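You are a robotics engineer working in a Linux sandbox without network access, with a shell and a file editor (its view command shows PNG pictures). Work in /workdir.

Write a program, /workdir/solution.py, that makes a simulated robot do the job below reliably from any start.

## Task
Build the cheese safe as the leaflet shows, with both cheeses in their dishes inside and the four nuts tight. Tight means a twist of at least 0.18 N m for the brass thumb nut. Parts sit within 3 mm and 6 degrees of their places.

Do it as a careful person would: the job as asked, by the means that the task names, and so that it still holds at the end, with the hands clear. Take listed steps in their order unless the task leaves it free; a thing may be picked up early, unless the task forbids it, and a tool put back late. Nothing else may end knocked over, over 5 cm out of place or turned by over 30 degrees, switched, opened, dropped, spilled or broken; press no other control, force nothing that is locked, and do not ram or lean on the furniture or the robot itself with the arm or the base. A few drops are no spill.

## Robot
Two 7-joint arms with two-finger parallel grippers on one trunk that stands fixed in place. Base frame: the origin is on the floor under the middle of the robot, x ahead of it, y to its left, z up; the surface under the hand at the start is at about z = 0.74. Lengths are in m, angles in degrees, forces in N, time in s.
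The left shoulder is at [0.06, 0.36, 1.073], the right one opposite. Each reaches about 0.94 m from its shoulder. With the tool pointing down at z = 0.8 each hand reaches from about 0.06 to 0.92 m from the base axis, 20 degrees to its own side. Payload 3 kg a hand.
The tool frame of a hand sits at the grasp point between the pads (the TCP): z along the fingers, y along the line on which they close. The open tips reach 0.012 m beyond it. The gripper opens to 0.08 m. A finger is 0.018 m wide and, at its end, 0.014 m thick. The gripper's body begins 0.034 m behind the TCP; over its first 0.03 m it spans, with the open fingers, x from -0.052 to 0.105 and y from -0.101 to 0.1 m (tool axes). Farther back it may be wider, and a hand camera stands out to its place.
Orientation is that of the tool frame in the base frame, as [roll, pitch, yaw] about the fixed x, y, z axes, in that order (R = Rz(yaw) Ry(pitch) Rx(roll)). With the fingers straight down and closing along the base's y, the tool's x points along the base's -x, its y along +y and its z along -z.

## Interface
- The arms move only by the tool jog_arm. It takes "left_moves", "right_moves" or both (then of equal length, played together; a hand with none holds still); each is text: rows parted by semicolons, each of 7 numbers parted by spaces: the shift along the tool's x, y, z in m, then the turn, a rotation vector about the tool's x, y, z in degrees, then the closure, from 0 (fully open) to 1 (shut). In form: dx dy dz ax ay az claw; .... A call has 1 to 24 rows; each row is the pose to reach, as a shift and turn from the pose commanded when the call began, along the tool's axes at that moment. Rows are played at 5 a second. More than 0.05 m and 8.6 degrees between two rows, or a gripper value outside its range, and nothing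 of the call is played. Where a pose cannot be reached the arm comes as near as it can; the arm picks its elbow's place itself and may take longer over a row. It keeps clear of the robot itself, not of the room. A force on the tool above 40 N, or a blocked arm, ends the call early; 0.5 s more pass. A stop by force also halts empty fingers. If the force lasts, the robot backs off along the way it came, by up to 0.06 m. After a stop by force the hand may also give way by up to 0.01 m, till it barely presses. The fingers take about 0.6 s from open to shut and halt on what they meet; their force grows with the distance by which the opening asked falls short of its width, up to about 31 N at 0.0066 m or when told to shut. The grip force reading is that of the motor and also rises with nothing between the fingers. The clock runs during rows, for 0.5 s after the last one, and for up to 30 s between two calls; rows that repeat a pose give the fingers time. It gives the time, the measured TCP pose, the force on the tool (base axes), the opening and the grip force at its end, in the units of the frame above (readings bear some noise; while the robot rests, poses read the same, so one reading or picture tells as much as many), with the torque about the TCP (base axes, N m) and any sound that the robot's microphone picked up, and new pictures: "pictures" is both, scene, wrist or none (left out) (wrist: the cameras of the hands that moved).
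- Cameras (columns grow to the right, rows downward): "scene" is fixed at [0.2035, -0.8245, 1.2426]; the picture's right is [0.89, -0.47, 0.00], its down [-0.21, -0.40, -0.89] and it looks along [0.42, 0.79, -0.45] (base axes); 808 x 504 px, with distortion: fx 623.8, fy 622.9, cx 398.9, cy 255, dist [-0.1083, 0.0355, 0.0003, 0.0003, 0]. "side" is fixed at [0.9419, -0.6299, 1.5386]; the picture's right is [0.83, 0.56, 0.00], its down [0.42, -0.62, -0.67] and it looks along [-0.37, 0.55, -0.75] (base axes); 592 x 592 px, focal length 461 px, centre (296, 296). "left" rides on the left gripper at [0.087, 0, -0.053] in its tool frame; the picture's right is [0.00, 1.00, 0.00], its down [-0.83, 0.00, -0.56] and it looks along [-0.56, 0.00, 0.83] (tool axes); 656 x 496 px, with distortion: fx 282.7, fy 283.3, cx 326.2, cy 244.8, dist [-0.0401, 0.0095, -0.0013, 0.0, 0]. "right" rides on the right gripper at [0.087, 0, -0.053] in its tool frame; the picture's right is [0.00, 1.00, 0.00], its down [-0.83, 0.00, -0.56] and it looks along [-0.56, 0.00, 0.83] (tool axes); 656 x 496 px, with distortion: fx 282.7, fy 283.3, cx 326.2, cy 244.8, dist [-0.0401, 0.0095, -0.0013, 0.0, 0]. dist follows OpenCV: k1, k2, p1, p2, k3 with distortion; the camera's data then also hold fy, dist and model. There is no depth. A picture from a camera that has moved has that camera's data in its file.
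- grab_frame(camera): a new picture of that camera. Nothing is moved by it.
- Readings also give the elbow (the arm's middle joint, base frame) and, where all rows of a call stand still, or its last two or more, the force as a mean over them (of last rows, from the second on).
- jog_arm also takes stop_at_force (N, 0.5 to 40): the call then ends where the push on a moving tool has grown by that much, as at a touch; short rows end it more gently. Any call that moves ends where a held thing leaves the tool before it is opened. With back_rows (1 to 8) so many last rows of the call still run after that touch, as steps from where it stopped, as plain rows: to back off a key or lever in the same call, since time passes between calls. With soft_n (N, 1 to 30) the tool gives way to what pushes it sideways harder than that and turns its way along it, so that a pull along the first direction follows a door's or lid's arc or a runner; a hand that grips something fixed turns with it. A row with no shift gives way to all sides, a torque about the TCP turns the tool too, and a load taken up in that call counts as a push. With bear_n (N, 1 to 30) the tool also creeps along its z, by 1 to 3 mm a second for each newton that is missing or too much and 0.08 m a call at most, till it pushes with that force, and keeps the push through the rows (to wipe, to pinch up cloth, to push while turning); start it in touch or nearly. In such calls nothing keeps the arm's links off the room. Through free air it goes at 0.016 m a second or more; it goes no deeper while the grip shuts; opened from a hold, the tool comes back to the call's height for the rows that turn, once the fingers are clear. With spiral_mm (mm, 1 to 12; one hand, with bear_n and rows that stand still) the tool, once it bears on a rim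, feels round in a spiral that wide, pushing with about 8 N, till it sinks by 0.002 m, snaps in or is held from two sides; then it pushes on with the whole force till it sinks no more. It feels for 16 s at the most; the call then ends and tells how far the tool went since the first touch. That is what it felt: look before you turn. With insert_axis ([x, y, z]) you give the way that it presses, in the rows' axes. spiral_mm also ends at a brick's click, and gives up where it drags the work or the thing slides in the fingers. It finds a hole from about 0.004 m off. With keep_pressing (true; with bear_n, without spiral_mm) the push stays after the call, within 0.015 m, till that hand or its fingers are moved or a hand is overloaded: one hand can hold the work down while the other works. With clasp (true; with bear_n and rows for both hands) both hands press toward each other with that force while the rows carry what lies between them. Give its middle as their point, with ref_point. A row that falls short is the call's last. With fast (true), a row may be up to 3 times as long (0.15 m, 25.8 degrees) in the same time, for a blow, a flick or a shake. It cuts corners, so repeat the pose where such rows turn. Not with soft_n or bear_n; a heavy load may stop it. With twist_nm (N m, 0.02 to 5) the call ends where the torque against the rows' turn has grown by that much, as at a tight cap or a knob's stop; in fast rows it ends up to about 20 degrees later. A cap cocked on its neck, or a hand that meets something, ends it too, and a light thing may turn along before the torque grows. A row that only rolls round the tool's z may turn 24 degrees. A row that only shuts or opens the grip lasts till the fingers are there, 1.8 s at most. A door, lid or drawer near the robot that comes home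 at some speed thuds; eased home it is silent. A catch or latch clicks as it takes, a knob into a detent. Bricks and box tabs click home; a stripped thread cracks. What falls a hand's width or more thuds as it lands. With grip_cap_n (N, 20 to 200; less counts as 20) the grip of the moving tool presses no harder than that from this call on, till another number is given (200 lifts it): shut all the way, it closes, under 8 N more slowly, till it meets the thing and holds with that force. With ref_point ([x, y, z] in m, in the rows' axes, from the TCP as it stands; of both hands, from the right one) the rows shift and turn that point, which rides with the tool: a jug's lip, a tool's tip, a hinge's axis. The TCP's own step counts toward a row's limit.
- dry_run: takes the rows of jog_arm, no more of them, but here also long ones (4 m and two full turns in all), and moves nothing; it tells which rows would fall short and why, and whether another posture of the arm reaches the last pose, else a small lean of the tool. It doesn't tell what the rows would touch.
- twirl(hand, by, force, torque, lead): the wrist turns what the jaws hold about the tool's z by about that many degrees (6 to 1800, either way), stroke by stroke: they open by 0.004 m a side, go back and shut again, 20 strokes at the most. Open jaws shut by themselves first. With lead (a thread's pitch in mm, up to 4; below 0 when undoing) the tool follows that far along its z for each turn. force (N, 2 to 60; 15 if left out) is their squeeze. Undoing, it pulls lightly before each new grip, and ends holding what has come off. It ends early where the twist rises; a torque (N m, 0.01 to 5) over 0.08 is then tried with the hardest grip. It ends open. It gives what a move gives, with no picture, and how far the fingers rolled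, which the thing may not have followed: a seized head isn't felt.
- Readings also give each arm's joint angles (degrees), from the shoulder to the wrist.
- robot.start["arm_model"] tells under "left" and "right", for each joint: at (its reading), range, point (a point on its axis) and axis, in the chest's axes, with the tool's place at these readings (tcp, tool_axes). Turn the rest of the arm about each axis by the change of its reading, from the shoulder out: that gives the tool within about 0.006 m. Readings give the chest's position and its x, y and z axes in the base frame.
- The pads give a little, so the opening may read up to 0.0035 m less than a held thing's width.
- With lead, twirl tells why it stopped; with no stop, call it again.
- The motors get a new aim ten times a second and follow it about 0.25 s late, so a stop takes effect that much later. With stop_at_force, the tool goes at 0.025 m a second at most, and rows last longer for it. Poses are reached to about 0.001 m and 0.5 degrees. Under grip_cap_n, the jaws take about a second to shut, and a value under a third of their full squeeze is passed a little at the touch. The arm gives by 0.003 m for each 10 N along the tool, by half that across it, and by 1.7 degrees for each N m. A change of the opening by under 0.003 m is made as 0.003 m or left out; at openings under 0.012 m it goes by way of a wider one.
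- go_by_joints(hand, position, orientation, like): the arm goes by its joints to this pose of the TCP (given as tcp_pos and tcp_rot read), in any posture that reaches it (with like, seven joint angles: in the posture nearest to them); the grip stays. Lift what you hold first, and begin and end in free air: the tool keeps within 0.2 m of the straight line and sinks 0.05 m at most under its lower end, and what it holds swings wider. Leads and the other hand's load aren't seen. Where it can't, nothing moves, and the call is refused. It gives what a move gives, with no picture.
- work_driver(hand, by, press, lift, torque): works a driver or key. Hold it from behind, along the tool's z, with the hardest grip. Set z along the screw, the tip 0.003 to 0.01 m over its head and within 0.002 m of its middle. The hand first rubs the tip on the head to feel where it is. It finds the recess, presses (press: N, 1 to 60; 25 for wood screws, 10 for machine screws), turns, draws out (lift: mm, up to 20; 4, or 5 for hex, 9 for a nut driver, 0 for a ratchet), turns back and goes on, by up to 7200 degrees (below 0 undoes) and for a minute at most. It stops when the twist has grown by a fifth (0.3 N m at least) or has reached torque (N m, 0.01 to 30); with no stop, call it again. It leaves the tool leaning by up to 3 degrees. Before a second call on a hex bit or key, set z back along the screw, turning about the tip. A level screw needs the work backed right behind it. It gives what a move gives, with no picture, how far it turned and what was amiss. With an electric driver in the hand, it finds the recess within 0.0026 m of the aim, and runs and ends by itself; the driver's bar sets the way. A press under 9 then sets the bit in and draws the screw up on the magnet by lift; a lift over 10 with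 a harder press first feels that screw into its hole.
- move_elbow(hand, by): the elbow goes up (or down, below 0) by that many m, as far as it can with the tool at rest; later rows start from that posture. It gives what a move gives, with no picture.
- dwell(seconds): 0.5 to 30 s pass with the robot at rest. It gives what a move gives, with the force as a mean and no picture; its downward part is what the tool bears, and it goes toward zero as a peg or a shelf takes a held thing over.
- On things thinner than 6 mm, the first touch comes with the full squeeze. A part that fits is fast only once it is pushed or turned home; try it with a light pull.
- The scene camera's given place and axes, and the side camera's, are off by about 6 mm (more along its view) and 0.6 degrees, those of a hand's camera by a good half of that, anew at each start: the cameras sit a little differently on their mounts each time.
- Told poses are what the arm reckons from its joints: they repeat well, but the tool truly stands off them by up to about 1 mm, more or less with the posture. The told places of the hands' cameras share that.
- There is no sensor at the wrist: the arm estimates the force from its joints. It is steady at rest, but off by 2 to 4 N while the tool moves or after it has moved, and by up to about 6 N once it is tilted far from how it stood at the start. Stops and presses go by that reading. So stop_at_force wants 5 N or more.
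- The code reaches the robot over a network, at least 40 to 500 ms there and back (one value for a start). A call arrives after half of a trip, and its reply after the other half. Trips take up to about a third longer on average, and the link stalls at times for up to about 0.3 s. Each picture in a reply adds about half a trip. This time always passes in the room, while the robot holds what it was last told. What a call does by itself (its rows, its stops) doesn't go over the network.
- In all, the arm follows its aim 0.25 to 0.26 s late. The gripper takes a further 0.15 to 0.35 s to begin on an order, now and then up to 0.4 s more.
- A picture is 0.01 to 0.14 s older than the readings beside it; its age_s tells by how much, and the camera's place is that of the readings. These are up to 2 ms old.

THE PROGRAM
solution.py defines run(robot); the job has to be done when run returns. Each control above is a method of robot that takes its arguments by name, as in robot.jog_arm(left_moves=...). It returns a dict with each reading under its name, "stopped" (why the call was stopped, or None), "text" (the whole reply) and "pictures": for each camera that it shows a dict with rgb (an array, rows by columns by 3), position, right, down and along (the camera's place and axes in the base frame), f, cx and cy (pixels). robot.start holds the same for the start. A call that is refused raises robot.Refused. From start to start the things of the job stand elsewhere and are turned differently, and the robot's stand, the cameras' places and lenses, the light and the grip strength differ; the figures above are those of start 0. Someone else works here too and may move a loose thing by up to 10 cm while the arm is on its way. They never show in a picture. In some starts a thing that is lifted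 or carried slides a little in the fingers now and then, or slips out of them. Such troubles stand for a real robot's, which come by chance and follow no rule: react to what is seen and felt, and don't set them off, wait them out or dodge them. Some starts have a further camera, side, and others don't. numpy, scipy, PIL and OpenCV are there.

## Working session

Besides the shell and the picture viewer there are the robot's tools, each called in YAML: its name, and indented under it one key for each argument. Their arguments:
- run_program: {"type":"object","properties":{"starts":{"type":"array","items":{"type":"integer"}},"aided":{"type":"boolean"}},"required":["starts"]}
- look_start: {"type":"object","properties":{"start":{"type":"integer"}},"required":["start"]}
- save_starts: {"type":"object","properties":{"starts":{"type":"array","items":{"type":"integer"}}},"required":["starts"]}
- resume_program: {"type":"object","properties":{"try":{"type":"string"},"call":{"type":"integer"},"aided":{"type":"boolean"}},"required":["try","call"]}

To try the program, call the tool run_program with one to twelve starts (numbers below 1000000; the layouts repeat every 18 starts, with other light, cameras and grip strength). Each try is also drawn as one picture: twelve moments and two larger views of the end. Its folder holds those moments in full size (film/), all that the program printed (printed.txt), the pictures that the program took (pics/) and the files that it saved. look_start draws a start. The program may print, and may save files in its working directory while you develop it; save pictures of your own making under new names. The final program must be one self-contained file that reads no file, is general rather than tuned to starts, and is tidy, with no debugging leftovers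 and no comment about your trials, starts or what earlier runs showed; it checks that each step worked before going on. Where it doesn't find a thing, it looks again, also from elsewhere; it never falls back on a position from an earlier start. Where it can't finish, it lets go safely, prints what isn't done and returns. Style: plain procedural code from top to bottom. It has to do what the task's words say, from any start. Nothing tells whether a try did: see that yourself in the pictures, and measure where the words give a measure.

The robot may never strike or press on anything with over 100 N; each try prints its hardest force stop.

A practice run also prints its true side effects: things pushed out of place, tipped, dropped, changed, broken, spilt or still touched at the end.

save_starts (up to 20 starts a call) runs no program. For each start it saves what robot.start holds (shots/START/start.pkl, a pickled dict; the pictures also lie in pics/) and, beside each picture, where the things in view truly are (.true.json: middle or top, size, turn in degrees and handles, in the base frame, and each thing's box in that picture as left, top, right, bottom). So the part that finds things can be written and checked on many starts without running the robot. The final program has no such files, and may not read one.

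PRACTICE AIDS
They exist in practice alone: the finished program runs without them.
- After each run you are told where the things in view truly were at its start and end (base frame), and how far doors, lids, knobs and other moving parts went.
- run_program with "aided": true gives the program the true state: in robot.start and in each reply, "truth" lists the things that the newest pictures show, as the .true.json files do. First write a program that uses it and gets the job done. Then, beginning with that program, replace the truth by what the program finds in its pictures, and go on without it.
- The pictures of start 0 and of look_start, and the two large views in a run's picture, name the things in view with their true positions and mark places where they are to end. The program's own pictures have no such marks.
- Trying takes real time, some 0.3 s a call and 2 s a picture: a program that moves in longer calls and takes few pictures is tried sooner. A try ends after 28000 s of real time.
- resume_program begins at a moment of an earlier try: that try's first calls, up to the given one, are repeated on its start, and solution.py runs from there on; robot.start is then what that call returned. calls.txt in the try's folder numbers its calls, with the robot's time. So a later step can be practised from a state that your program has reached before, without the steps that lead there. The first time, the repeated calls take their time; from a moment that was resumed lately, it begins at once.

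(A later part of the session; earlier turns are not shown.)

```bash
cd /workdir && cat src/c_vision.py src/d_shapes.py
```

```text
# ---------------------------------------------------------------- pictures

def camera_pose(picture):
    pose = pose_of(picture["position"])
    pose[:3, :3] = Rotation.from_matrix(np.stack([picture[axis] for axis in ("right", "down", "along")], 1)).as_matrix()
    return pose


def view_of(name, picture):
    view = {"name": name, "rgb": cv2.GaussianBlur(picture["rgb"].astype(np.float32), (0, 0), 0.7) * now["balance"][name],
            "focal": np.array([picture["f"], picture.get("fy", picture["f"])]),
            "centre": np.array([picture["cx"], picture["cy"]]), "dist": picture.get("dist", np.zeros(5)),
            "told": camera_pose(picture), "solids": []}
    if name in HANDS:
        frame, half = tool(name), width(name) / 2
        view["tool"] = frame
        view["solids"] = [box(frame, (-0.022, -0.105, -0.11), (0.022, 0.105, -0.033))]
        for flip in (frame, frame @ turned(z=180)):
            view["solids"] += [box(flip, (-0.009, half, -0.01), (0.009, half + 0.016, 0.012)),
                               box(flip, (-0.01, half + 0.004, -0.018), (0.01, half + 0.021, -0.004)),
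                               box(flip, (-0.011, half + 0.004, -0.036), (0.011, half + 0.028, -0.016))]
    return view


def look(name):
    return view_of(name, now["robot"].grab_frame(camera=name)["pictures"][name])


def eye_of(view):
    return view["tool"] @ now["mount"][view["name"]] if "tool" in view else view["told"]


def project(view, eye, points):
    """Pixels of the points, and whether they lie in the picture."""
    local = apply(inverse(eye), points)
    flat = local[..., :2] / np.maximum(local[..., 2:], 1e-3)
    x, y = flat[..., 0], flat[..., 1]
    k1, k2, p1, p2, _ = view["dist"]
    r2 = x * x + y * y
    radial = 1 + k1 * r2 + k2 * r2 * r2
    bent = np.stack([x * radial + 2 * p1 * x * y + p2 * (r2 + 2 * x * x),
                     y * radial + p1 * (r2 + 2 * y * y) + 2 * p2 * x * y], -1)
    pixels = np.clip(bent * view["focal"] + view["centre"], -5000, 5000)
    inside = (pixels > 3).all(-1) & (pixels < np.array(view["rgb"].shape[1::-1]) - 4).all(-1)
    return pixels, inside & (local[..., 2] > 0.02) & (r2 < 3)


def sample(view, pixels, method=cv2.INTER_LINEAR):
    """Colours at a two-dimensional array of pixels."""
    return cv2.remap(view["rgb"], pixels.astype(np.float32), None, method, borderMode=cv2.BORDER_REPLICATE)


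def colours_at(view, points):
    """Colours at a two-dimensional array of points, and which of these points lie in the picture."""
    pixels, inside = project(view, eye_of(view), points)
    return sample(view, pixels), inside


def greenness(colours):
    """1 on the kit's green paint, 0 on wood, brass and white."""
    red, green = colours[..., 0], colours[..., 1]
    return np.clip((green - red) / (green + red + 10) / 0.08, 0, 1)


def paleness(colours):
    """1 on white, grey and green, 0 on wood, brass and cheese."""
    return np.clip((colours[..., 2] / (colours[..., 0] + 3) - 0.56) / 0.14, 0, 1)


def woodness(colours):
    return (np.abs(colours / (colours[..., :1] + 1) - WOOD)[..., 1:] < (0.08, 0.11)).all(-1)


# ---------------------------------------------------------------- fitting outlines to pictures
# An outline is an array with a row for each point: place, direction along it, direction out of it, colour change.

def edge(start, end, out, change, count):
    start, end = np.array(start, float), np.array(end, float)
    points = start + (np.arange(count)[:, None] + 0.5) / count * (end - start)
    return np.hstack([points, np.tile(np.r_[unit(end - start), out, change], (count, 1))])


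def ring(centre, radius, change, count):
    angles = np.arange(count) * 2 * np.pi / count
    out = np.stack([np.cos(angles), np.sin(angles), 0 * angles], 1)
    return np.hstack([centre + radius * out, np.cross(UP, out), out, np.tile(change, (count, 1))])


def facing(outline, eye):
    return ((eye - outline[:, :3]) * outline[:, 6:9]).sum(1) > 0


def flanks(eye, centre, radius, low, high, change, count):
    """The two sides of an upright cylinder as the eye sees them."""
    toward = (eye - (*centre, 0)) * (1, 1, 0)
    away = np.linalg.norm(toward)
    if away < 1.5 * radius + 0.2 * abs(eye[2] - high):
        return np.zeros((0, 12))
    toward, cosine = toward / away, radius / away
    outs = [cosine * toward + sign * np.sqrt(1 - cosine ** 2) * np.cross(UP, toward) for sign in (1, -1)]
    return np.vstack([edge((*centre, low) + radius * out, (*centre, high) + radius * out, out, change, count)
                      for out in outs])


def drum(eye, radius, low, high, count):
    """The edges of an upright cylinder that the eye sees."""
    rims = ((ring(high * UP, radius, ANY, count), eye[2] > high), (ring(low * UP, radius, ANY, count), eye[2] < low))
    return np.vstack([rim[facing(rim, eye) | whole] for rim, whole in rims] + [flanks(eye, (0, 0), radius, low, high, ANY, 6)])


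def block(eye, low, high, change, spacing, inner=ANY):
    """The edges of a box that the eye sees: its contour with the given change, the others with the inner one."""
    corners, parts = np.array([low, high], float), []
    for axis, ends in itertools.product(range(3), itertools.product((0, 1), repeat=2)):
        across = [(axis + 1) % 3, (axis + 2) % 3]
        start, end, out = corners[0].copy(), corners[1].copy(), np.zeros(3)
        start[across] = end[across] = corners[ends, across]
        out[across] = np.array(ends) * 2 - 1
        seen = ((eye - start) * out)[across] > 0
        if seen.any():
            count = max(3, int((end[axis] - start[axis]) / spacing))
            trim = 0.001 * np.eye(3)[axis]
            parts.append(edge(start + trim, end - trim, out, inner if seen.all() else change, count))
    return np.vstack(parts)


def placed(pose, outline):
    turn = pose[:3, :3].T
    return np.hstack([apply(pose, outline[:, :3]), outline[:, 3:6] @ turn, outline[:, 6:9] @ turn, outline[:, 9:]])


def moved(shape, pose):
    """The shape, put at the pose."""
    return lambda eye: placed(pose, shape(apply(inverse(pose), eye)))


def seen_outline(view, eye, shape, pose, solids):
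    """The points of the outline that the view shows, their pixels and their outward normals there."""
    outline = shape(apply(inverse(pose), eye[:3, 3]))
    world = placed(pose, outline)
    pixels, inside = project(view, eye, world[:, :3])
    inside &= ~hidden(eye[:3, 3], world[:, :3], view["solids"] + list(solids), 0.001)
    outline, world, pixels = outline[inside], world[inside], pixels[inside]
    normals = unit(project(view, eye, world[:, :3] + 1e-4 * world[:, 3:6])[0] - pixels)[:, ::-1] * (1, -1)
    outward = ((project(view, eye, world[:, :3] + 1e-4 * world[:, 6:9])[0] - pixels) * normals).sum(1)
    return outline, pixels, normals * np.where(outward < 0, -1, 1)[:, None]


def edge_strength(steps, changes):
    return np.where(changes.any(-1), (steps * changes).sum(-1), np.linalg.norm(steps, axis=-1))


def scan(views, shape, poses, shifts, solids=(), spread=1.3):
    """Of all the poses with all the shifts, the one at which most of the outline lies near edges (spread: pixels)."""
    scores = np.zeros((len(poses), len(shifts)))
    for view, (index, pose) in itertools.product(views, enumerate(poses)):
        eye = eye_of(view)
        outline, _, normals = seen_outline(view, eye, shape, pose, solids)
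        if len(outline):
            pixels = project(view, eye, apply(pose, outline[:, :3]) + shifts[:, None])[0]
            inner, outer = (sample(view, pixels + out * normals) for out in (-spread, spread))
            strength = edge_strength(inner - outer, outline[:, 9:]) / (3 + 0.06 * outer.mean(-1))
            scores[index] += np.tanh(np.maximum(strength, 0) ** 2).sum(1) / np.sqrt(len(outline))
    index, shift = np.unravel_index(np.argmax(scores), scores.shape)
    return shifted(poses[index], shifts[shift])


def match_edges(view, eye, shape, pose, reach, solids):
    """Looks across each point of the outline for its edge. Returns points, pixels found, normals and found flags."""
    outline, pixels, normals = seen_outline(view, eye, shape, pose, solids)
    if not len(outline):
        return outline[:, :3], pixels, normals, np.zeros(0, bool)
    offsets = np.arange(-reach - 1, reach + 1.01, 0.5)
    spots = pixels[:, None] + offsets[None, :, None] * normals[:, None]
    sideways = normals[:, None, ::-1] * (1, -1)
    profiles = sum(sample(view, spots + step * sideways, cv2.INTER_CUBIC) for step in (-1, 0, 1)) / 3
    strength = edge_strength(profiles[:, :-2] - profiles[:, 2:], outline[:, None, 9:])
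    before, middle, after = strength[:, :-2], strength[:, 1:-1], strength[:, 2:]
    offsets = offsets[2:-2]
    peaks = (middle >= before) & (middle >= after) & (middle > 1.0 + 0.015 * profiles[:, 2:-2].mean(2))
    best = np.argmax(peaks * np.sqrt(np.abs(middle)) * np.exp(-0.5 * (offsets / reach) ** 2), 1)
    before, middle, after, found = (values[np.arange(len(best)), best] for values in (before, middle, after, peaks))
    offset = offsets[best] + found * 0.25 * (before - after) / np.minimum(before - 2 * middle + after, -1e-6)
    return outline[:, :3], pixels + offset[:, None] * normals, normals, found


def fit(views, shape, pose, doubt, reaches=(8, 4, 2, 1.5), solids=(), calibrate=False):
    """Moves the pose till the shape's outline lies on the edges in the views.

    doubt tells how far the pose may be off: x, y, z in m, then roll, pitch, yaw in degrees. With calibrate, the
    camera's place on its hand is corrected as well, by the shape and by the fingers. Returns the pose and the share of
    the outline that was found.
    """
    doubt = np.r_[doubt[:3], np.radians(doubt[3:]), np.array([0.005] * 3 + [0.01] * 3) * calibrate]
    free = np.flatnonzero(doubt)
    state = np.zeros(12)

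    def sights(guess):
        """For each outline in each view: the view, the camera's pose, the shape and the shape's pose."""
        eyes = [eye_of(view) @ nudge(guess[6:]) for view in views]
        return ([(view, eye, shape, pose @ nudge(guess[:6])) for view, eye in zip(views, eyes)]
                + [(dict(view, solids=[]), eye, fingers_outline, view["tool"])
                   for view, eye in zip(views, eyes) if calibrate and reach < 6])

    def misses(guess):
        return np.concatenate([((project(view, eye, apply(place, points))[0] - pixels) * normals).sum(1)
                               for (view, eye, _, place), (points, pixels, normals, _) in zip(sights(guess), matches)])

    for reach in reaches:
        matches = [match_edges(*sight, reach, solids) for sight in sights(state)]
        found = np.concatenate([match[3] for match in matches])
        if found.sum() < 8:
            return pose, 0.0
        errors = misses(state)
        slopes = np.stack([(misses(state + 1e-5 * np.eye(12)[index]) - errors) / 1e-5 for index in free], 1)
        step = np.zeros(len(free))
        for scale in np.geomspace(reach, max(0.35, reach / 6), 8):
            weights = found / (1 + ((errors + slopes @ step) / scale) ** 2) ** 2
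            step = -np.linalg.solve(slopes.T @ (slopes * weights[:, None]) + np.diag(doubt[free] ** -2.0),
                                    slopes.T @ (weights * errors) + state[free] / doubt[free] ** 2)
        state[free] += step
    share = np.sum(found & (np.abs(misses(state)) < 0.8)) / (len(found) + 8)
    if calibrate:
        now["mount"][views[0]["name"]] = now["mount"][views[0]["name"]] @ nudge(state[6:])
    return pose @ nudge(state[:6]), share


# ---------------------------------------------------------------- the parts' outlines and bodies
# The base counts from the middle of its underside, with x along the dishes. Every other part counts from the middle
# of its top (the roof from that of its plate, with x along the handle). A post's grooves face its x and y.

def fingers_outline(eye):
    """The dark ends of the open fingers, in the tool's frame."""
    parts = []
    for sign in (1, -1):
        inner, outer = sign * (OPEN / 2 + 0.003), sign * (OPEN / 2 + 0.009)
        parts += [edge((0.009, inner, 0.0096), (0.009, outer, 0.0096), UP, DARK, 12),
                  edge((0.009, outer, 0.008), (0.009, outer, -0.005), (0, sign, 0), DARK, 12)]
    return np.vstack(parts)


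def base_outline(eye):
    parts = []
    for sign in (1, -1):
        rim = ring((sign * DISH_RADIUS, 0, DISH_RIM), DISH_RADIUS, WHITE, 48)
        parts.append(rim[np.abs(rim[:, 0]) > 0.004])
    for quarter in range(4):
        turn = turned(z=90 * quarter)
        local = apply(inverse(turn), eye)
        side = [edge((PLATE_HALF, -0.097, PLATE_EDGE), (PLATE_HALF, 0.097, PLATE_EDGE), (1, 0, 0),
                     DARK if local[0] < PLATE_HALF else LIGHT, 24),
                flanks(local, (ROD_OFFSET, ROD_OFFSET), ROD_RADIUS, ROD_TOP - 0.014, ROD_TOP - 0.002, GREY, 6)]
        parts.append(placed(turn, np.vstack(side)))
    return np.vstack(parts)


def tips_outline(eye):
    """The rods' ends over the roof."""
    parts = []
    for corner in CORNERS:
        top = ring(corner + ROD_TOP * UP, ROD_RADIUS - 0.0007, NOT_GREEN, 10)
        parts += [top[~facing(top, eye)],
                  flanks(eye, corner[:2], ROD_RADIUS, ROD_TOP - 0.009, ROD_TOP - 0.001, NOT_GREEN, 8)]
    return np.vstack(parts)


def post_outline(eye):
    outline = block(eye, (-POST_HALF, -POST_HALF, -POST_LENGTH), (POST_HALF, POST_HALF, 0), GREEN, 0.0015)
    upright = np.abs(outline[:, 5]) > 0.5
    beside_groove = np.abs(outline[:, :2]).min(1) > 0.0055
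    return outline[np.where(upright, np.arange(len(outline)) % 4 == 0, beside_groove)]


def panel_outline(eye, change=GREEN):
    low, high = (-PANEL_HALF, -PANEL_THICK / 2, 0.0005 - PANEL_HEIGHT), (PANEL_HALF, PANEL_THICK / 2, -0.0005)
    outline = block(eye, low, high, change, 0.004)
    return np.vstack([outline] + [outline[np.abs(outline[:, 4]) > 0.5]] * 2)


def board_outline(eye):
    return panel_outline(eye, ANY)


def roof_outline(eye):
    parts = [block(eye, (-ROOF_HALF, -ROOF_HALF, -ROOF_THICK), (ROOF_HALF, ROOF_HALF, 0), GREEN, 0.006, LIGHT)]
    outline = np.vstack(parts + [ring(corner, ROOF_HOLE, DARK, 10) for corner in CORNERS])
    half = np.array([HANDLE_HALF - 0.0015, HANDLE_THICK / 2 - 0.0003, 0])
    handle = block(eye, -half, half + (HANDLE_HEIGHT - 0.0013) * UP, NOT_GREEN, 0.003)
    return np.vstack([outline[~hidden(eye, outline[:, :3], body("roof", np.eye(4))[1:], 0.001)],
                      handle[handle[:, 9:].any(1)]])


def cheese_outline(eye):
    """The edge of the face that shows, and the contour of the rest."""
    if eye[2] < -CHEESE_HEIGHT / 2 - 1e-6:
        return moved(cheese_outline, flip_of("cheese"))(eye)
    parts = [flanks(eye, (0, 0), CHEESE_RADIUS, CHEESE_PROFILE[3, 1], CHEESE_PROFILE[2, 1], ANY, 6)]
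    for index, (radius, height) in enumerate(CHEESE_PROFILE[1:-1]):
        circle = ring((0, 0, height), radius, ANY, 60)
        above, below = (((eye - circle[:, :3]) * (run * UP - rise * circle[:, 6:9])).sum(1) > 0
                        for run, rise in np.diff(CHEESE_PROFILE[index:index + 3], axis=0))
        parts.append(circle[(above != below) | (above & (index == 0))])
    return np.vstack(parts)


def nut_outline(eye):
    parts, slope = [drum(eye, NUT_RADIUS, -NUT_KNURL, 0, 40)], unit(eye)[2]
    if slope < 0.3:
        parts.append(drum(eye, NUT_COLLAR, -NUT_HEIGHT, -NUT_KNURL, 20))
    if abs(slope) > 0.3:
        parts.append(ring((0, 0, -0.0007 if slope > 0 else 0.0007 - NUT_HEIGHT), NUT_HOLE, DARK, 16))
    return np.vstack(parts)


OUTLINES = {"base": base_outline, "post": post_outline, "panel": panel_outline, "board": board_outline,
            "roof": roof_outline, "cheese": cheese_outline, "nut": nut_outline}
HEIGHTS = {"post": POST_LENGTH, "panel": PANEL_HEIGHT, "board": PANEL_HEIGHT, "roof": ROOF_THICK,
           "cheese": CHEESE_HEIGHT, "nut": NUT_HEIGHT}
HALVES = {"post": (POST_HALF, POST_HALF), "panel": (PANEL_HALF, PANEL_THICK / 2), "board": (PANEL_HALF, PANEL_THICK / 2),
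          "roof": (ROOF_HALF, ROOF_HALF), "cheese": (CHEESE_RADIUS, CHEESE_RADIUS), "nut": (NUT_RADIUS, NUT_RADIUS)}


def middle_of(kind):
    return pose_of((0, 0, -HEIGHTS[kind] / 2))


def flip_of(kind):
    """Turns a part end over end about its middle."""
    return pose_of((0, 0, -HEIGHTS[kind])) @ turned(x=180)


def size_of(kind):
    """How far a part reaches from its middle."""
    return np.linalg.norm((*HALVES[kind], HEIGHTS[kind] / 2))


def body(kind, pose):
    """The boxes that a part fills."""
    if kind == "base":
        rods = [box(pose @ pose_of(corner), (-ROD_RADIUS, -ROD_RADIUS, 0), (ROD_RADIUS, ROD_RADIUS, ROD_TOP))
                for corner in CORNERS]
        return [box(pose, (-PLATE_HALF, -PLATE_HALF, 0), (PLATE_HALF, PLATE_HALF, PLATE_TOP))] + rods
    if kind == "safe":
        return [box(pose, (-ROOF_HALF, -ROOF_HALF, 0), (ROOF_HALF, ROOF_HALF, ROD_TOP + 0.004))]
    if kind == "leaflet":
        sheet = pose @ turned(x=-LEAFLET_LEAN)
        return [box(sheet, (-LEAFLET_HALF, 0, 0), (LEAFLET_HALF, 0.02, LEAFLET_HEIGHT)),
                box(pose, (-LEAFLET_HALF, 0, 0), (LEAFLET_HALF, 0.21, 0.005)),
                box(pose, (-LEAFLET_HALF, 0.1, 0), (LEAFLET_HALF, 0.21, 0.15))]
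    if kind == "stand":
        return [box(pose, (-0.117, -0.027, -HOLDER_FLOOR - POST_LENGTH), (0.117, 0.027, -POST_LENGTH))]
    if kind == "rack":
        return [box(pose, (-0.092, -0.097, -HOLDER_FLOOR - PANEL_HEIGHT), (0.092, 0.097, 0.018 - PANEL_HEIGHT))]
    x, y = HALVES[kind]
    boxes = [box(pose, (-x, -y, -HEIGHTS[kind]), (x, y, 0))]
    if kind == "roof":
        boxes.append(box(pose, (-HANDLE_HALF, -HANDLE_THICK / 2, 0), (HANDLE_HALF, HANDLE_THICK / 2, HANDLE_HEIGHT)))
    return boxes
```

```bash
cd /workdir && cat src/e_search.py src/f0_survey.py
```

```text
# ---------------------------------------------------------------- finding things on the table

TOPS = {"base": 0.0, "leaflet": 0.0, "stand": HOLDER_FLOOR + POST_LENGTH, "rack": HOLDER_FLOOR + PANEL_HEIGHT,
        "roof": ROOF_THICK, "cheese": CHEESE_HEIGHT, "nut": NUT_HEIGHT}
LEAST_LIKENESS = {"base": 0.5, "leaflet": 0.35, "stand": 0.4, "rack": 0.4, "roof": 0.6, "cheese": 0.35, "nut": 0.45}
WORKSPACE = ((0.2, -0.75), (1.1, 0.75))
CELL = 0.002


def grid_over(area):
    xs, ys = (np.arange(low, high, CELL) for low, high in zip(*area))
    return np.stack(np.meshgrid(xs, ys, [TABLE], indexing="ij"), -1)[:, :, 0]


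def plan_view(view, grid, height, solids=()):
    """The view as it falls on a level plane, and how much it is worth at each place there."""
    points, eye = grid + height * UP, eye_of(view)[:3, 3]
    colours, inside = colours_at(view, points)
    behind = hidden(eye, points[::3, ::3], view["solids"] + list(solids), 0.002)
    behind = ndimage.binary_dilation(behind).repeat(3, 0).repeat(3, 1)[:grid.shape[0], :grid.shape[1]]
    rays = points - eye
    steep = np.maximum(0, -unit(rays)[..., 2] - 0.3)
    return colours, (inside & ~behind) * steep / np.maximum(np.linalg.norm(rays, axis=-1), 0.3)


def blend(views, grid, height, measure, solids=()):
    """The mean over the views of some measure of their plan views."""
    total, worth = 0.0, 0.05
    for view in views:
        colours, weight = plan_view(view, grid, height, solids)
        total, worth = total + measure(colours) * weight, worth + weight
    return (total / worth).astype(np.float32)


def stencil(size, angle=0.0):
    """Coordinates of the cells around a place, along axes turned by the angle."""
    x, y = np.meshgrid(*[np.arange(-round(size / CELL), round(size / CELL) + 1) * CELL] * 2, indexing="ij")
    cos, sin = np.cos(np.radians(angle)), np.sin(np.radians(angle))
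    return cos * x + sin * y, cos * y - sin * x


def correlate(picture, weights):
    return cv2.filter2D(picture.astype(np.float32), -1, weights.astype(np.float32), borderType=cv2.BORDER_CONSTANT)


def stand_out(picture, inside, around):
    return correlate(picture, inside / inside.sum() - around / around.sum())


def edge_directions(colours):
    """Cosine and sine of twice the direction across the edges, counted from the first axis, and the edges' power."""
    logs = np.log(colours + 10)
    dx, dy = (cv2.Sobel(logs, cv2.CV_32F, *order) / 8 for order in ((0, 1), (1, 0)))
    power = (dx * dx + dy * dy).sum(2) + 0.03 ** 2
    return (dx * dx - dy * dy).sum(2) / power, 2 * (dx * dy).sum(2) / power, power


def roundness(colours, radius):
    """How much of a circle of this radius shows around each place."""
    cosine, sine, _ = edge_directions(colours)
    x, y = stencil(radius + 2 * CELL)
    band = np.exp(-0.5 * ((np.hypot(x, y) - radius) / (0.6 * CELL)) ** 2)
    doubled = 2 * np.arctan2(y, x)
    return (correlate(cosine, band * np.cos(doubled)) + correlate(sine, band * np.sin(doubled))) / band.sum()


def nut_likeness(colours):
    radius = np.hypot(*stencil(NUT_RADIUS))
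    hole = -stand_out(np.log(colours.sum(2) + 30), radius < 0.003, (radius > 0.006) & (radius < 0.011))
    return roundness(colours, NUT_RADIUS) * (0.6 + np.clip(hole, 0, 0.6)) * (1 - greenness(colours))


def cheese_likeness(colours):
    radius = np.hypot(*stencil(CHEESE_RADIUS))
    inside = (radius < 0.018) / (radius < 0.018).sum()
    yellow = (paleness(colours) < 0.3) & (colours[..., 1] > 0.72 * colours[..., 0])
    return roundness(colours, CHEESE_RADIUS - 0.001) * correlate(yellow, inside)


def pattern(kind, angle):
    """The cells that the thing covers when seen from above, and those around it."""
    u, v = stencil(0.27 if kind == "leaflet" else 0.17, angle)
    along, across = np.abs(u), np.abs(v)
    square = np.maximum(along, across)
    if kind == "base":
        dish = np.hypot(along - DISH_RADIUS, across)
        return dish < DISH_RADIUS - 0.002, (dish > DISH_RADIUS + 0.004) & (square < 0.08)
    if kind == "stand":
        post = np.maximum(np.abs(np.abs(along - POST_PITCH) - POST_PITCH / 2), across)
        return post < POST_HALF, (post > POST_HALF + 0.004) & (post < POST_PITCH / 2)
    if kind == "rack":
        across = np.minimum(across, np.abs(across - PANEL_PITCH))
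        return ((along < PANEL_HALF) & (across < 0.003),
                (along < PANEL_HALF + 0.02) & (across < 0.022) & ((across > 0.009) | (along > PANEL_HALF + 0.003)))
    if kind == "leaflet":
        return ((along < LEAFLET_HALF) & (v > 0) & (v < 0.03),
                (along < LEAFLET_HALF + 0.05) & (v > -0.015) & (v < np.where(along > LEAFLET_HALF + 0.005, 0.03, -0.003)))
    return square < ROOF_HALF, (square > ROOF_HALF + 0.004) & (square < ROOF_HALF + 0.016)


def likeness(kind, views, grid, solids):
    """Maps of how well the thing matches at each place, one for each turn of it that is tried."""
    if kind in ("nut", "cheese"):
        return [(0, blend(views, grid, TOPS[kind], nut_likeness if kind == "nut" else cheese_likeness, solids))]
    if kind == "leaflet":
        paper, wood = (blend(views, grid, 0.0, measure, solids) for measure in (paleness, woodness))
        patterns = ((angle, *pattern(kind, angle)) for angle in range(0, 360, 4))
        return ((angle, correlate(paper, inside / inside.sum()) * correlate(wood, around / around.sum()))
                for angle, inside, around in patterns)
    if kind == "base":
        picture = blend(views, grid, DISH_RIM, lambda colours: paleness(colours) * (1 - greenness(colours)))
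    elif kind == "stand":
        picture = np.min([blend(views, grid, TOPS[kind] - drop, greenness) for drop in (0.002, 0.04, 0.08)], 0)
    else:
        picture = blend(views, grid, TOPS[kind] - 0.002, greenness)
    angles = range(0, 90 if kind == "roof" else 180, 6 if kind == "base" else 2)
    return ((angle, stand_out(picture, *pattern(kind, angle))) for angle in angles)


def search(kind, views, count, area=WORKSPACE, solids=()):
    """The places most like the thing, outside the given boxes, the best first."""
    grid = grid_over(area)
    scores, angles = np.zeros(grid.shape[:2]), np.zeros(grid.shape[:2])
    for angle, score in likeness(kind, views, grid, solids):
        angles[score > scores] = angle
        scores = np.maximum(scores, score)
    scores[floor_distance(solids, grid) < 0.005] = 0
    places = []
    while len(places) < count and scores.max() > LEAST_LIKENESS[kind]:
        best = np.unravel_index(np.argmax(scores), scores.shape)
        places.append(pose_of(grid[best] + TOPS[kind] * UP, angles[best]))
        scores[floor_distance(body(kind, places[-1]), grid) < 0.02] = 0
    return places


def scan_near(views, shape, pose, span, step, solids):
    """The best match within the span of the pose, and within two steps of its turn."""
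    turns = [pose @ turned(z=turn) for turn in np.unique(step * np.arange(-2, 3))]
    shifts = np.array([(x, y, 0) for x, y in itertools.product(np.linspace(-span, span, 17), repeat=2)])
    return scan(views, shape, turns, shifts, solids)


def scan_wide(views, shape, pose, solids):
    """A rough match within a hand's length of the pose."""
    turns = [pose @ turned(z=turn) for turn in range(-20, 21, 4)]
    shifts = np.array([(x, y, 0) for x, y in itertools.product(np.linspace(-0.12, 0.12, 49), repeat=2)])
    return scan(views, lambda eye: shape(eye)[::2], turns, shifts, solids, 3)


def standing(kind, views, pose, solids=(), span=0.008):
    """Fits a part that keeps the height and the lean of the pose given, and stands within the span of it."""
    step, level = {"nut": 0, "cheese": 0, "post": 3}.get(kind, 1), pose_of(pose[:3, 3])
    shape = moved(OUTLINES[kind], inverse(level) @ pose)
    found, share = fit(views, shape, scan_near(views, shape, level, span, step, solids),
                       (0.002, 0.002, 0.001 * (kind == "roof"), 0, 0, step), (3, 2, 1.5), solids)
    return found @ inverse(level) @ pose, share


def handle_along_x(views, roof):
    """The roof's pose, turned so that x runs along its handle."""
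    bar = np.array([[(x, 0, HANDLE_HEIGHT) for x in np.linspace(-0.025, 0.025, 11)]])
    turns = [roof, roof @ turned(z=90)]
    return min(turns, key=lambda turn: sum((greenness(colours) * inside).sum() for colours, inside in
                                           (colours_at(view, apply(turn, bar)) for view in views)))


def grooves_along_xy(view, post):
    """The post's pose, turned so that its grooves face x and y."""
    def patch(x, y):
        spots = np.array([[(x + dx, y + dy, 0) for dx in (-0.001, 0, 0.001) for dy in (-0.001, 0, 0.001)]])
        return np.log(colours_at(view, apply(post, spots))[0][0] + 10)

    paint = np.median(np.vstack([patch(x, y) for x in (-0.009, 0.009) for y in (-0.009, 0.009)]), 0)
    odd = [np.abs(patch(x, y) - paint).mean() for x, y in ((0.009, 0), (0, 0.009), (-0.009, 0), (0, -0.009))]
    return post @ turned(z=np.degrees(np.arctan2(np.sign(odd[1] - odd[3]), np.sign(odd[0] - odd[2]))) - 45)


def right_way_up(view, post):
    """The post's pose, flipped if it stands on its head. The seam beside its bore runs along y on top, along x below."""
    lines = np.array([[(x, y, 0) for y in np.linspace(-0.011, -0.006, 8)] for x in np.linspace(-0.0075, -0.001, 27)])
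    lights = (np.log(colours_at(view, apply(post, spots))[0] + 10).mean((1, 2)) for spots in (lines, lines[..., [1, 0, 2]]))
    along_y, along_x = ((np.minimum(light[:-12], light[12:]) - light[6:-6]).max() for light in lights)
    return post @ flip_of("post") if along_x > along_y + 0.05 else post


def board_beside(views, panels):
    """The back board stands in the rack's last slot, at one end of the row of gauze panels."""
    ends = [panel @ pose_of((0, y, 0)) for panel, y in ((panels[0], -PANEL_PITCH), (panels[-1], PANEL_PITCH))]
    solids = [solid for panel in panels for solid in body("panel", panel)]
    return max(ends, key=lambda end: standing("board", views, end, solids, 0.002)[1])


def find_table(views, solids=()):
    """Maps how far each place lies inside the table's edge, and notes how far the table goes to each side."""
    grid = grid_over(WORKSPACE)
    top = (blend(views, grid, 0.0, woodness) > 0.4) | (floor_distance(solids, grid) < 0.03)
    top = ndimage.binary_fill_holes(ndimage.binary_opening(ndimage.binary_closing(top, iterations=4), iterations=8))
    now["margin"] = ndimage.distance_transform_edt(top) * CELL
    across = grid[0, top.mean(0) > 0.2, 1]
    now["ends"] = {hand: np.max(across * SIDE[hand], initial=NEAREST_END) for hand in HANDS}


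def look_up(values, points):
    """The values of a map of the workspace under the points."""
    cells = ((np.asarray(points)[..., :2] - WORKSPACE[0]) / CELL).round().astype(int)
    cells = np.clip(cells, 0, np.array(values.shape) - 1)
    return values[cells[..., 0], cells[..., 1]]


def margin_at(points):
    return look_up(now["margin"], points)


# ---------------------------------------------------------------- the first look around

# Places from which both hands look at the table: x, y on their own side, height over the table, yaw, tilt.
LOOKOUTS = ((0.74, 0.3, 0.38, 0, -15), (0.42, 0.36, 0.41, 0, -20), (0.6, 0.22, 0.36, -50, -10),
            (0.72, 0.36, 0.33, -110, -10), (0.45, 0.3, 0.34, 40, -10))


def new_part(kind, pose):
    return {"kind": kind, "pose": pose, "home": pose, "done": False, "lost": False}


def parts(kind=None, done=None):
    return [part for part in now["parts"] if kind in (None, part["kind"]) and done in (None, part["done"])]


def bodies(group):
    return [solid for part in group for solid in body(part["kind"], part["pose"])]


def obstacles(but=None):
    """The boxes of everything on the table but the part given."""
    return now["fixtures"] + body("base", now["base"]) + bodies(part for part in parts() if part is not but)


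def look_around(index):
    x, y, height, yaw, tilt = LOOKOUTS[index]
    for hand in HANDS:
        if tool(hand)[1, 3] * SIDE[hand] < 0.1:
            rest(hand)
    goals = {hand: tool_pose((x, y * SIDE[hand], TABLE + height), yaw * SIDE[hand], tilt) for hand in HANDS}
    move_both({hand: within_reach(hand, off_the_walls(goal)) for hand, goal in goals.items()}, settle=1)
    return [look(hand) for hand in HANDS]


def balance_colours(views):
    grid = grid_over(((0.4, -0.45), (0.85, 0.45)))[::4, ::4]
    for hand in HANDS:
        own = [view for view in views if view["name"] == hand]
        colours = np.vstack([colours[weight > 0] for colours, weight in (plan_view(view, grid, 0.0) for view in own)])
        now["balance"][hand] = (WOOD / np.median((colours + 1) / (colours[:, :1] + 1), 0)).astype(np.float32)
        for view in own:
            view["rgb"] *= now["balance"][hand]


def find_base(views):
    fits = [standing("base", views, pose, span=0.01) for pose in search("base", views, 3)]
    return max(fits, key=lambda result: result[1])[0] if fits else None


def look_at_base(hand):
    """Views of the base with the hand turned and shifted in several ways."""
    views, centre = [], now["base"][:3, 3]
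    rest(OTHER[hand])
    for turn, aside, height in ((40, 0, 0.215), (-40, 0.08, 0.27), (-40, -0.08, 0.3), (-120, 0, 0.215)):
        goal = tool_pose(centre + height * UP, bearing(hand, centre) + turn * SIDE[hand]) @ pose_of((0, aside, 0))
        goal, level = within_reach(hand, goal, 0.03), 0 if views else TRAVEL_HEIGHT
        move(hand, raised(tool(hand), level), raised(goal, level), goal, settle=1)
        views.append(look(hand))
    return views


def calibrate(hand, views):
    """Finds from these views of the base where the hand's camera really sits. Returns whether that worked."""
    mount = now["mount"][hand]
    pose, share = fit(views, base_outline, now["base"], (0.01, 0.01, 0, 0, 0, 3), (12, 8, 5, 4, 3, 2, 1.5), calibrate=True)
    if share > 0.72:
        now["base"] = pose
    else:
        now["mount"][hand] = mount
    return share > 0.72


def find_parts(views):
    """Lists the kit's parts and what else stands in the way. Returns whether all of the kit was found."""
    now["parts"], now["fixtures"] = [], []
    beside = now["base"][1, 3]
    for leaflet in search("leaflet", views, 1, ((0.2, beside - 0.45), (1.15, beside + 0.45)), obstacles()):
        now["fixtures"] += body("leaflet", leaflet)
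    for thing, count in (("roof", 1), ("stand", 1), ("rack", 1), ("cheese", 2), ("nut", 4)):
        solids = obstacles()
        poses = search(thing, views, count, solids=solids)
        if len(poses) < count:
            print("Not found yet:", thing)
            return False
        kind = {"stand": "post", "rack": "panel"}.get(thing, thing)
        if thing == "stand":
            now["fixtures"] += body("stand", poses[0])
            poses = [poses[0] @ pose_of((step * POST_PITCH, 0, 0)) for step in (-1.5, -0.5, 0.5, 1.5)]
        if thing == "rack":
            poses = [poses[0] @ pose_of((0, step * PANEL_PITCH, 0)) for step in (-1, 0, 1)]
        poses = [standing(kind, views, pose, solids)[0] for pose in poses]
        if thing == "roof":
            poses = [handle_along_x(views, poses[0])]
        now["parts"] += [new_part(kind, pose) for pose in poses]
        if thing == "rack":
            board = board_beside(views, poses)
            now["parts"].append(new_part("board", board))
            now["fixtures"] += body("rack", shifted(poses[1], (board - poses[1])[:3, 3] / 4))
    find_table(views, obstacles())
    for hand, end in now["ends"].items():
        now["fixtures"].append((pose_of((0.6, (end + 0.22) * SIDE[hand], TABLE)), np.array([0.8, 0.2, 1.0])))
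    return True


def survey(start):
    """Finds the base, calibrates both hand cameras on it and finds the parts. Looks from more places if need be."""
    views = [view_of(hand, start["pictures"][hand]) for hand in HANDS]
    move_both({hand: within_reach(hand, off_the_walls(raised(tool(hand), TABLE + 0.33))) for hand in HANDS})
    views += look_around(0) + look_around(1)
    balance_colours(views)
    find_table(views)
    now["base"], waiting = find_base(views), list(HANDS)
    for index in range(2, len(LOOKOUTS) + 1):
        while waiting and now["base"] is not None:
            views += look_at_base(waiting[0])
            if not calibrate(waiting[0], views[-4:]):
                break
            waiting.pop(0)
        if not waiting and find_parts(views):
            return True
        if index < len(LOOKOUTS):
            views += look_around(index)
            now["base"] = find_base(views[-3:]) if waiting else now["base"]
    return False
```

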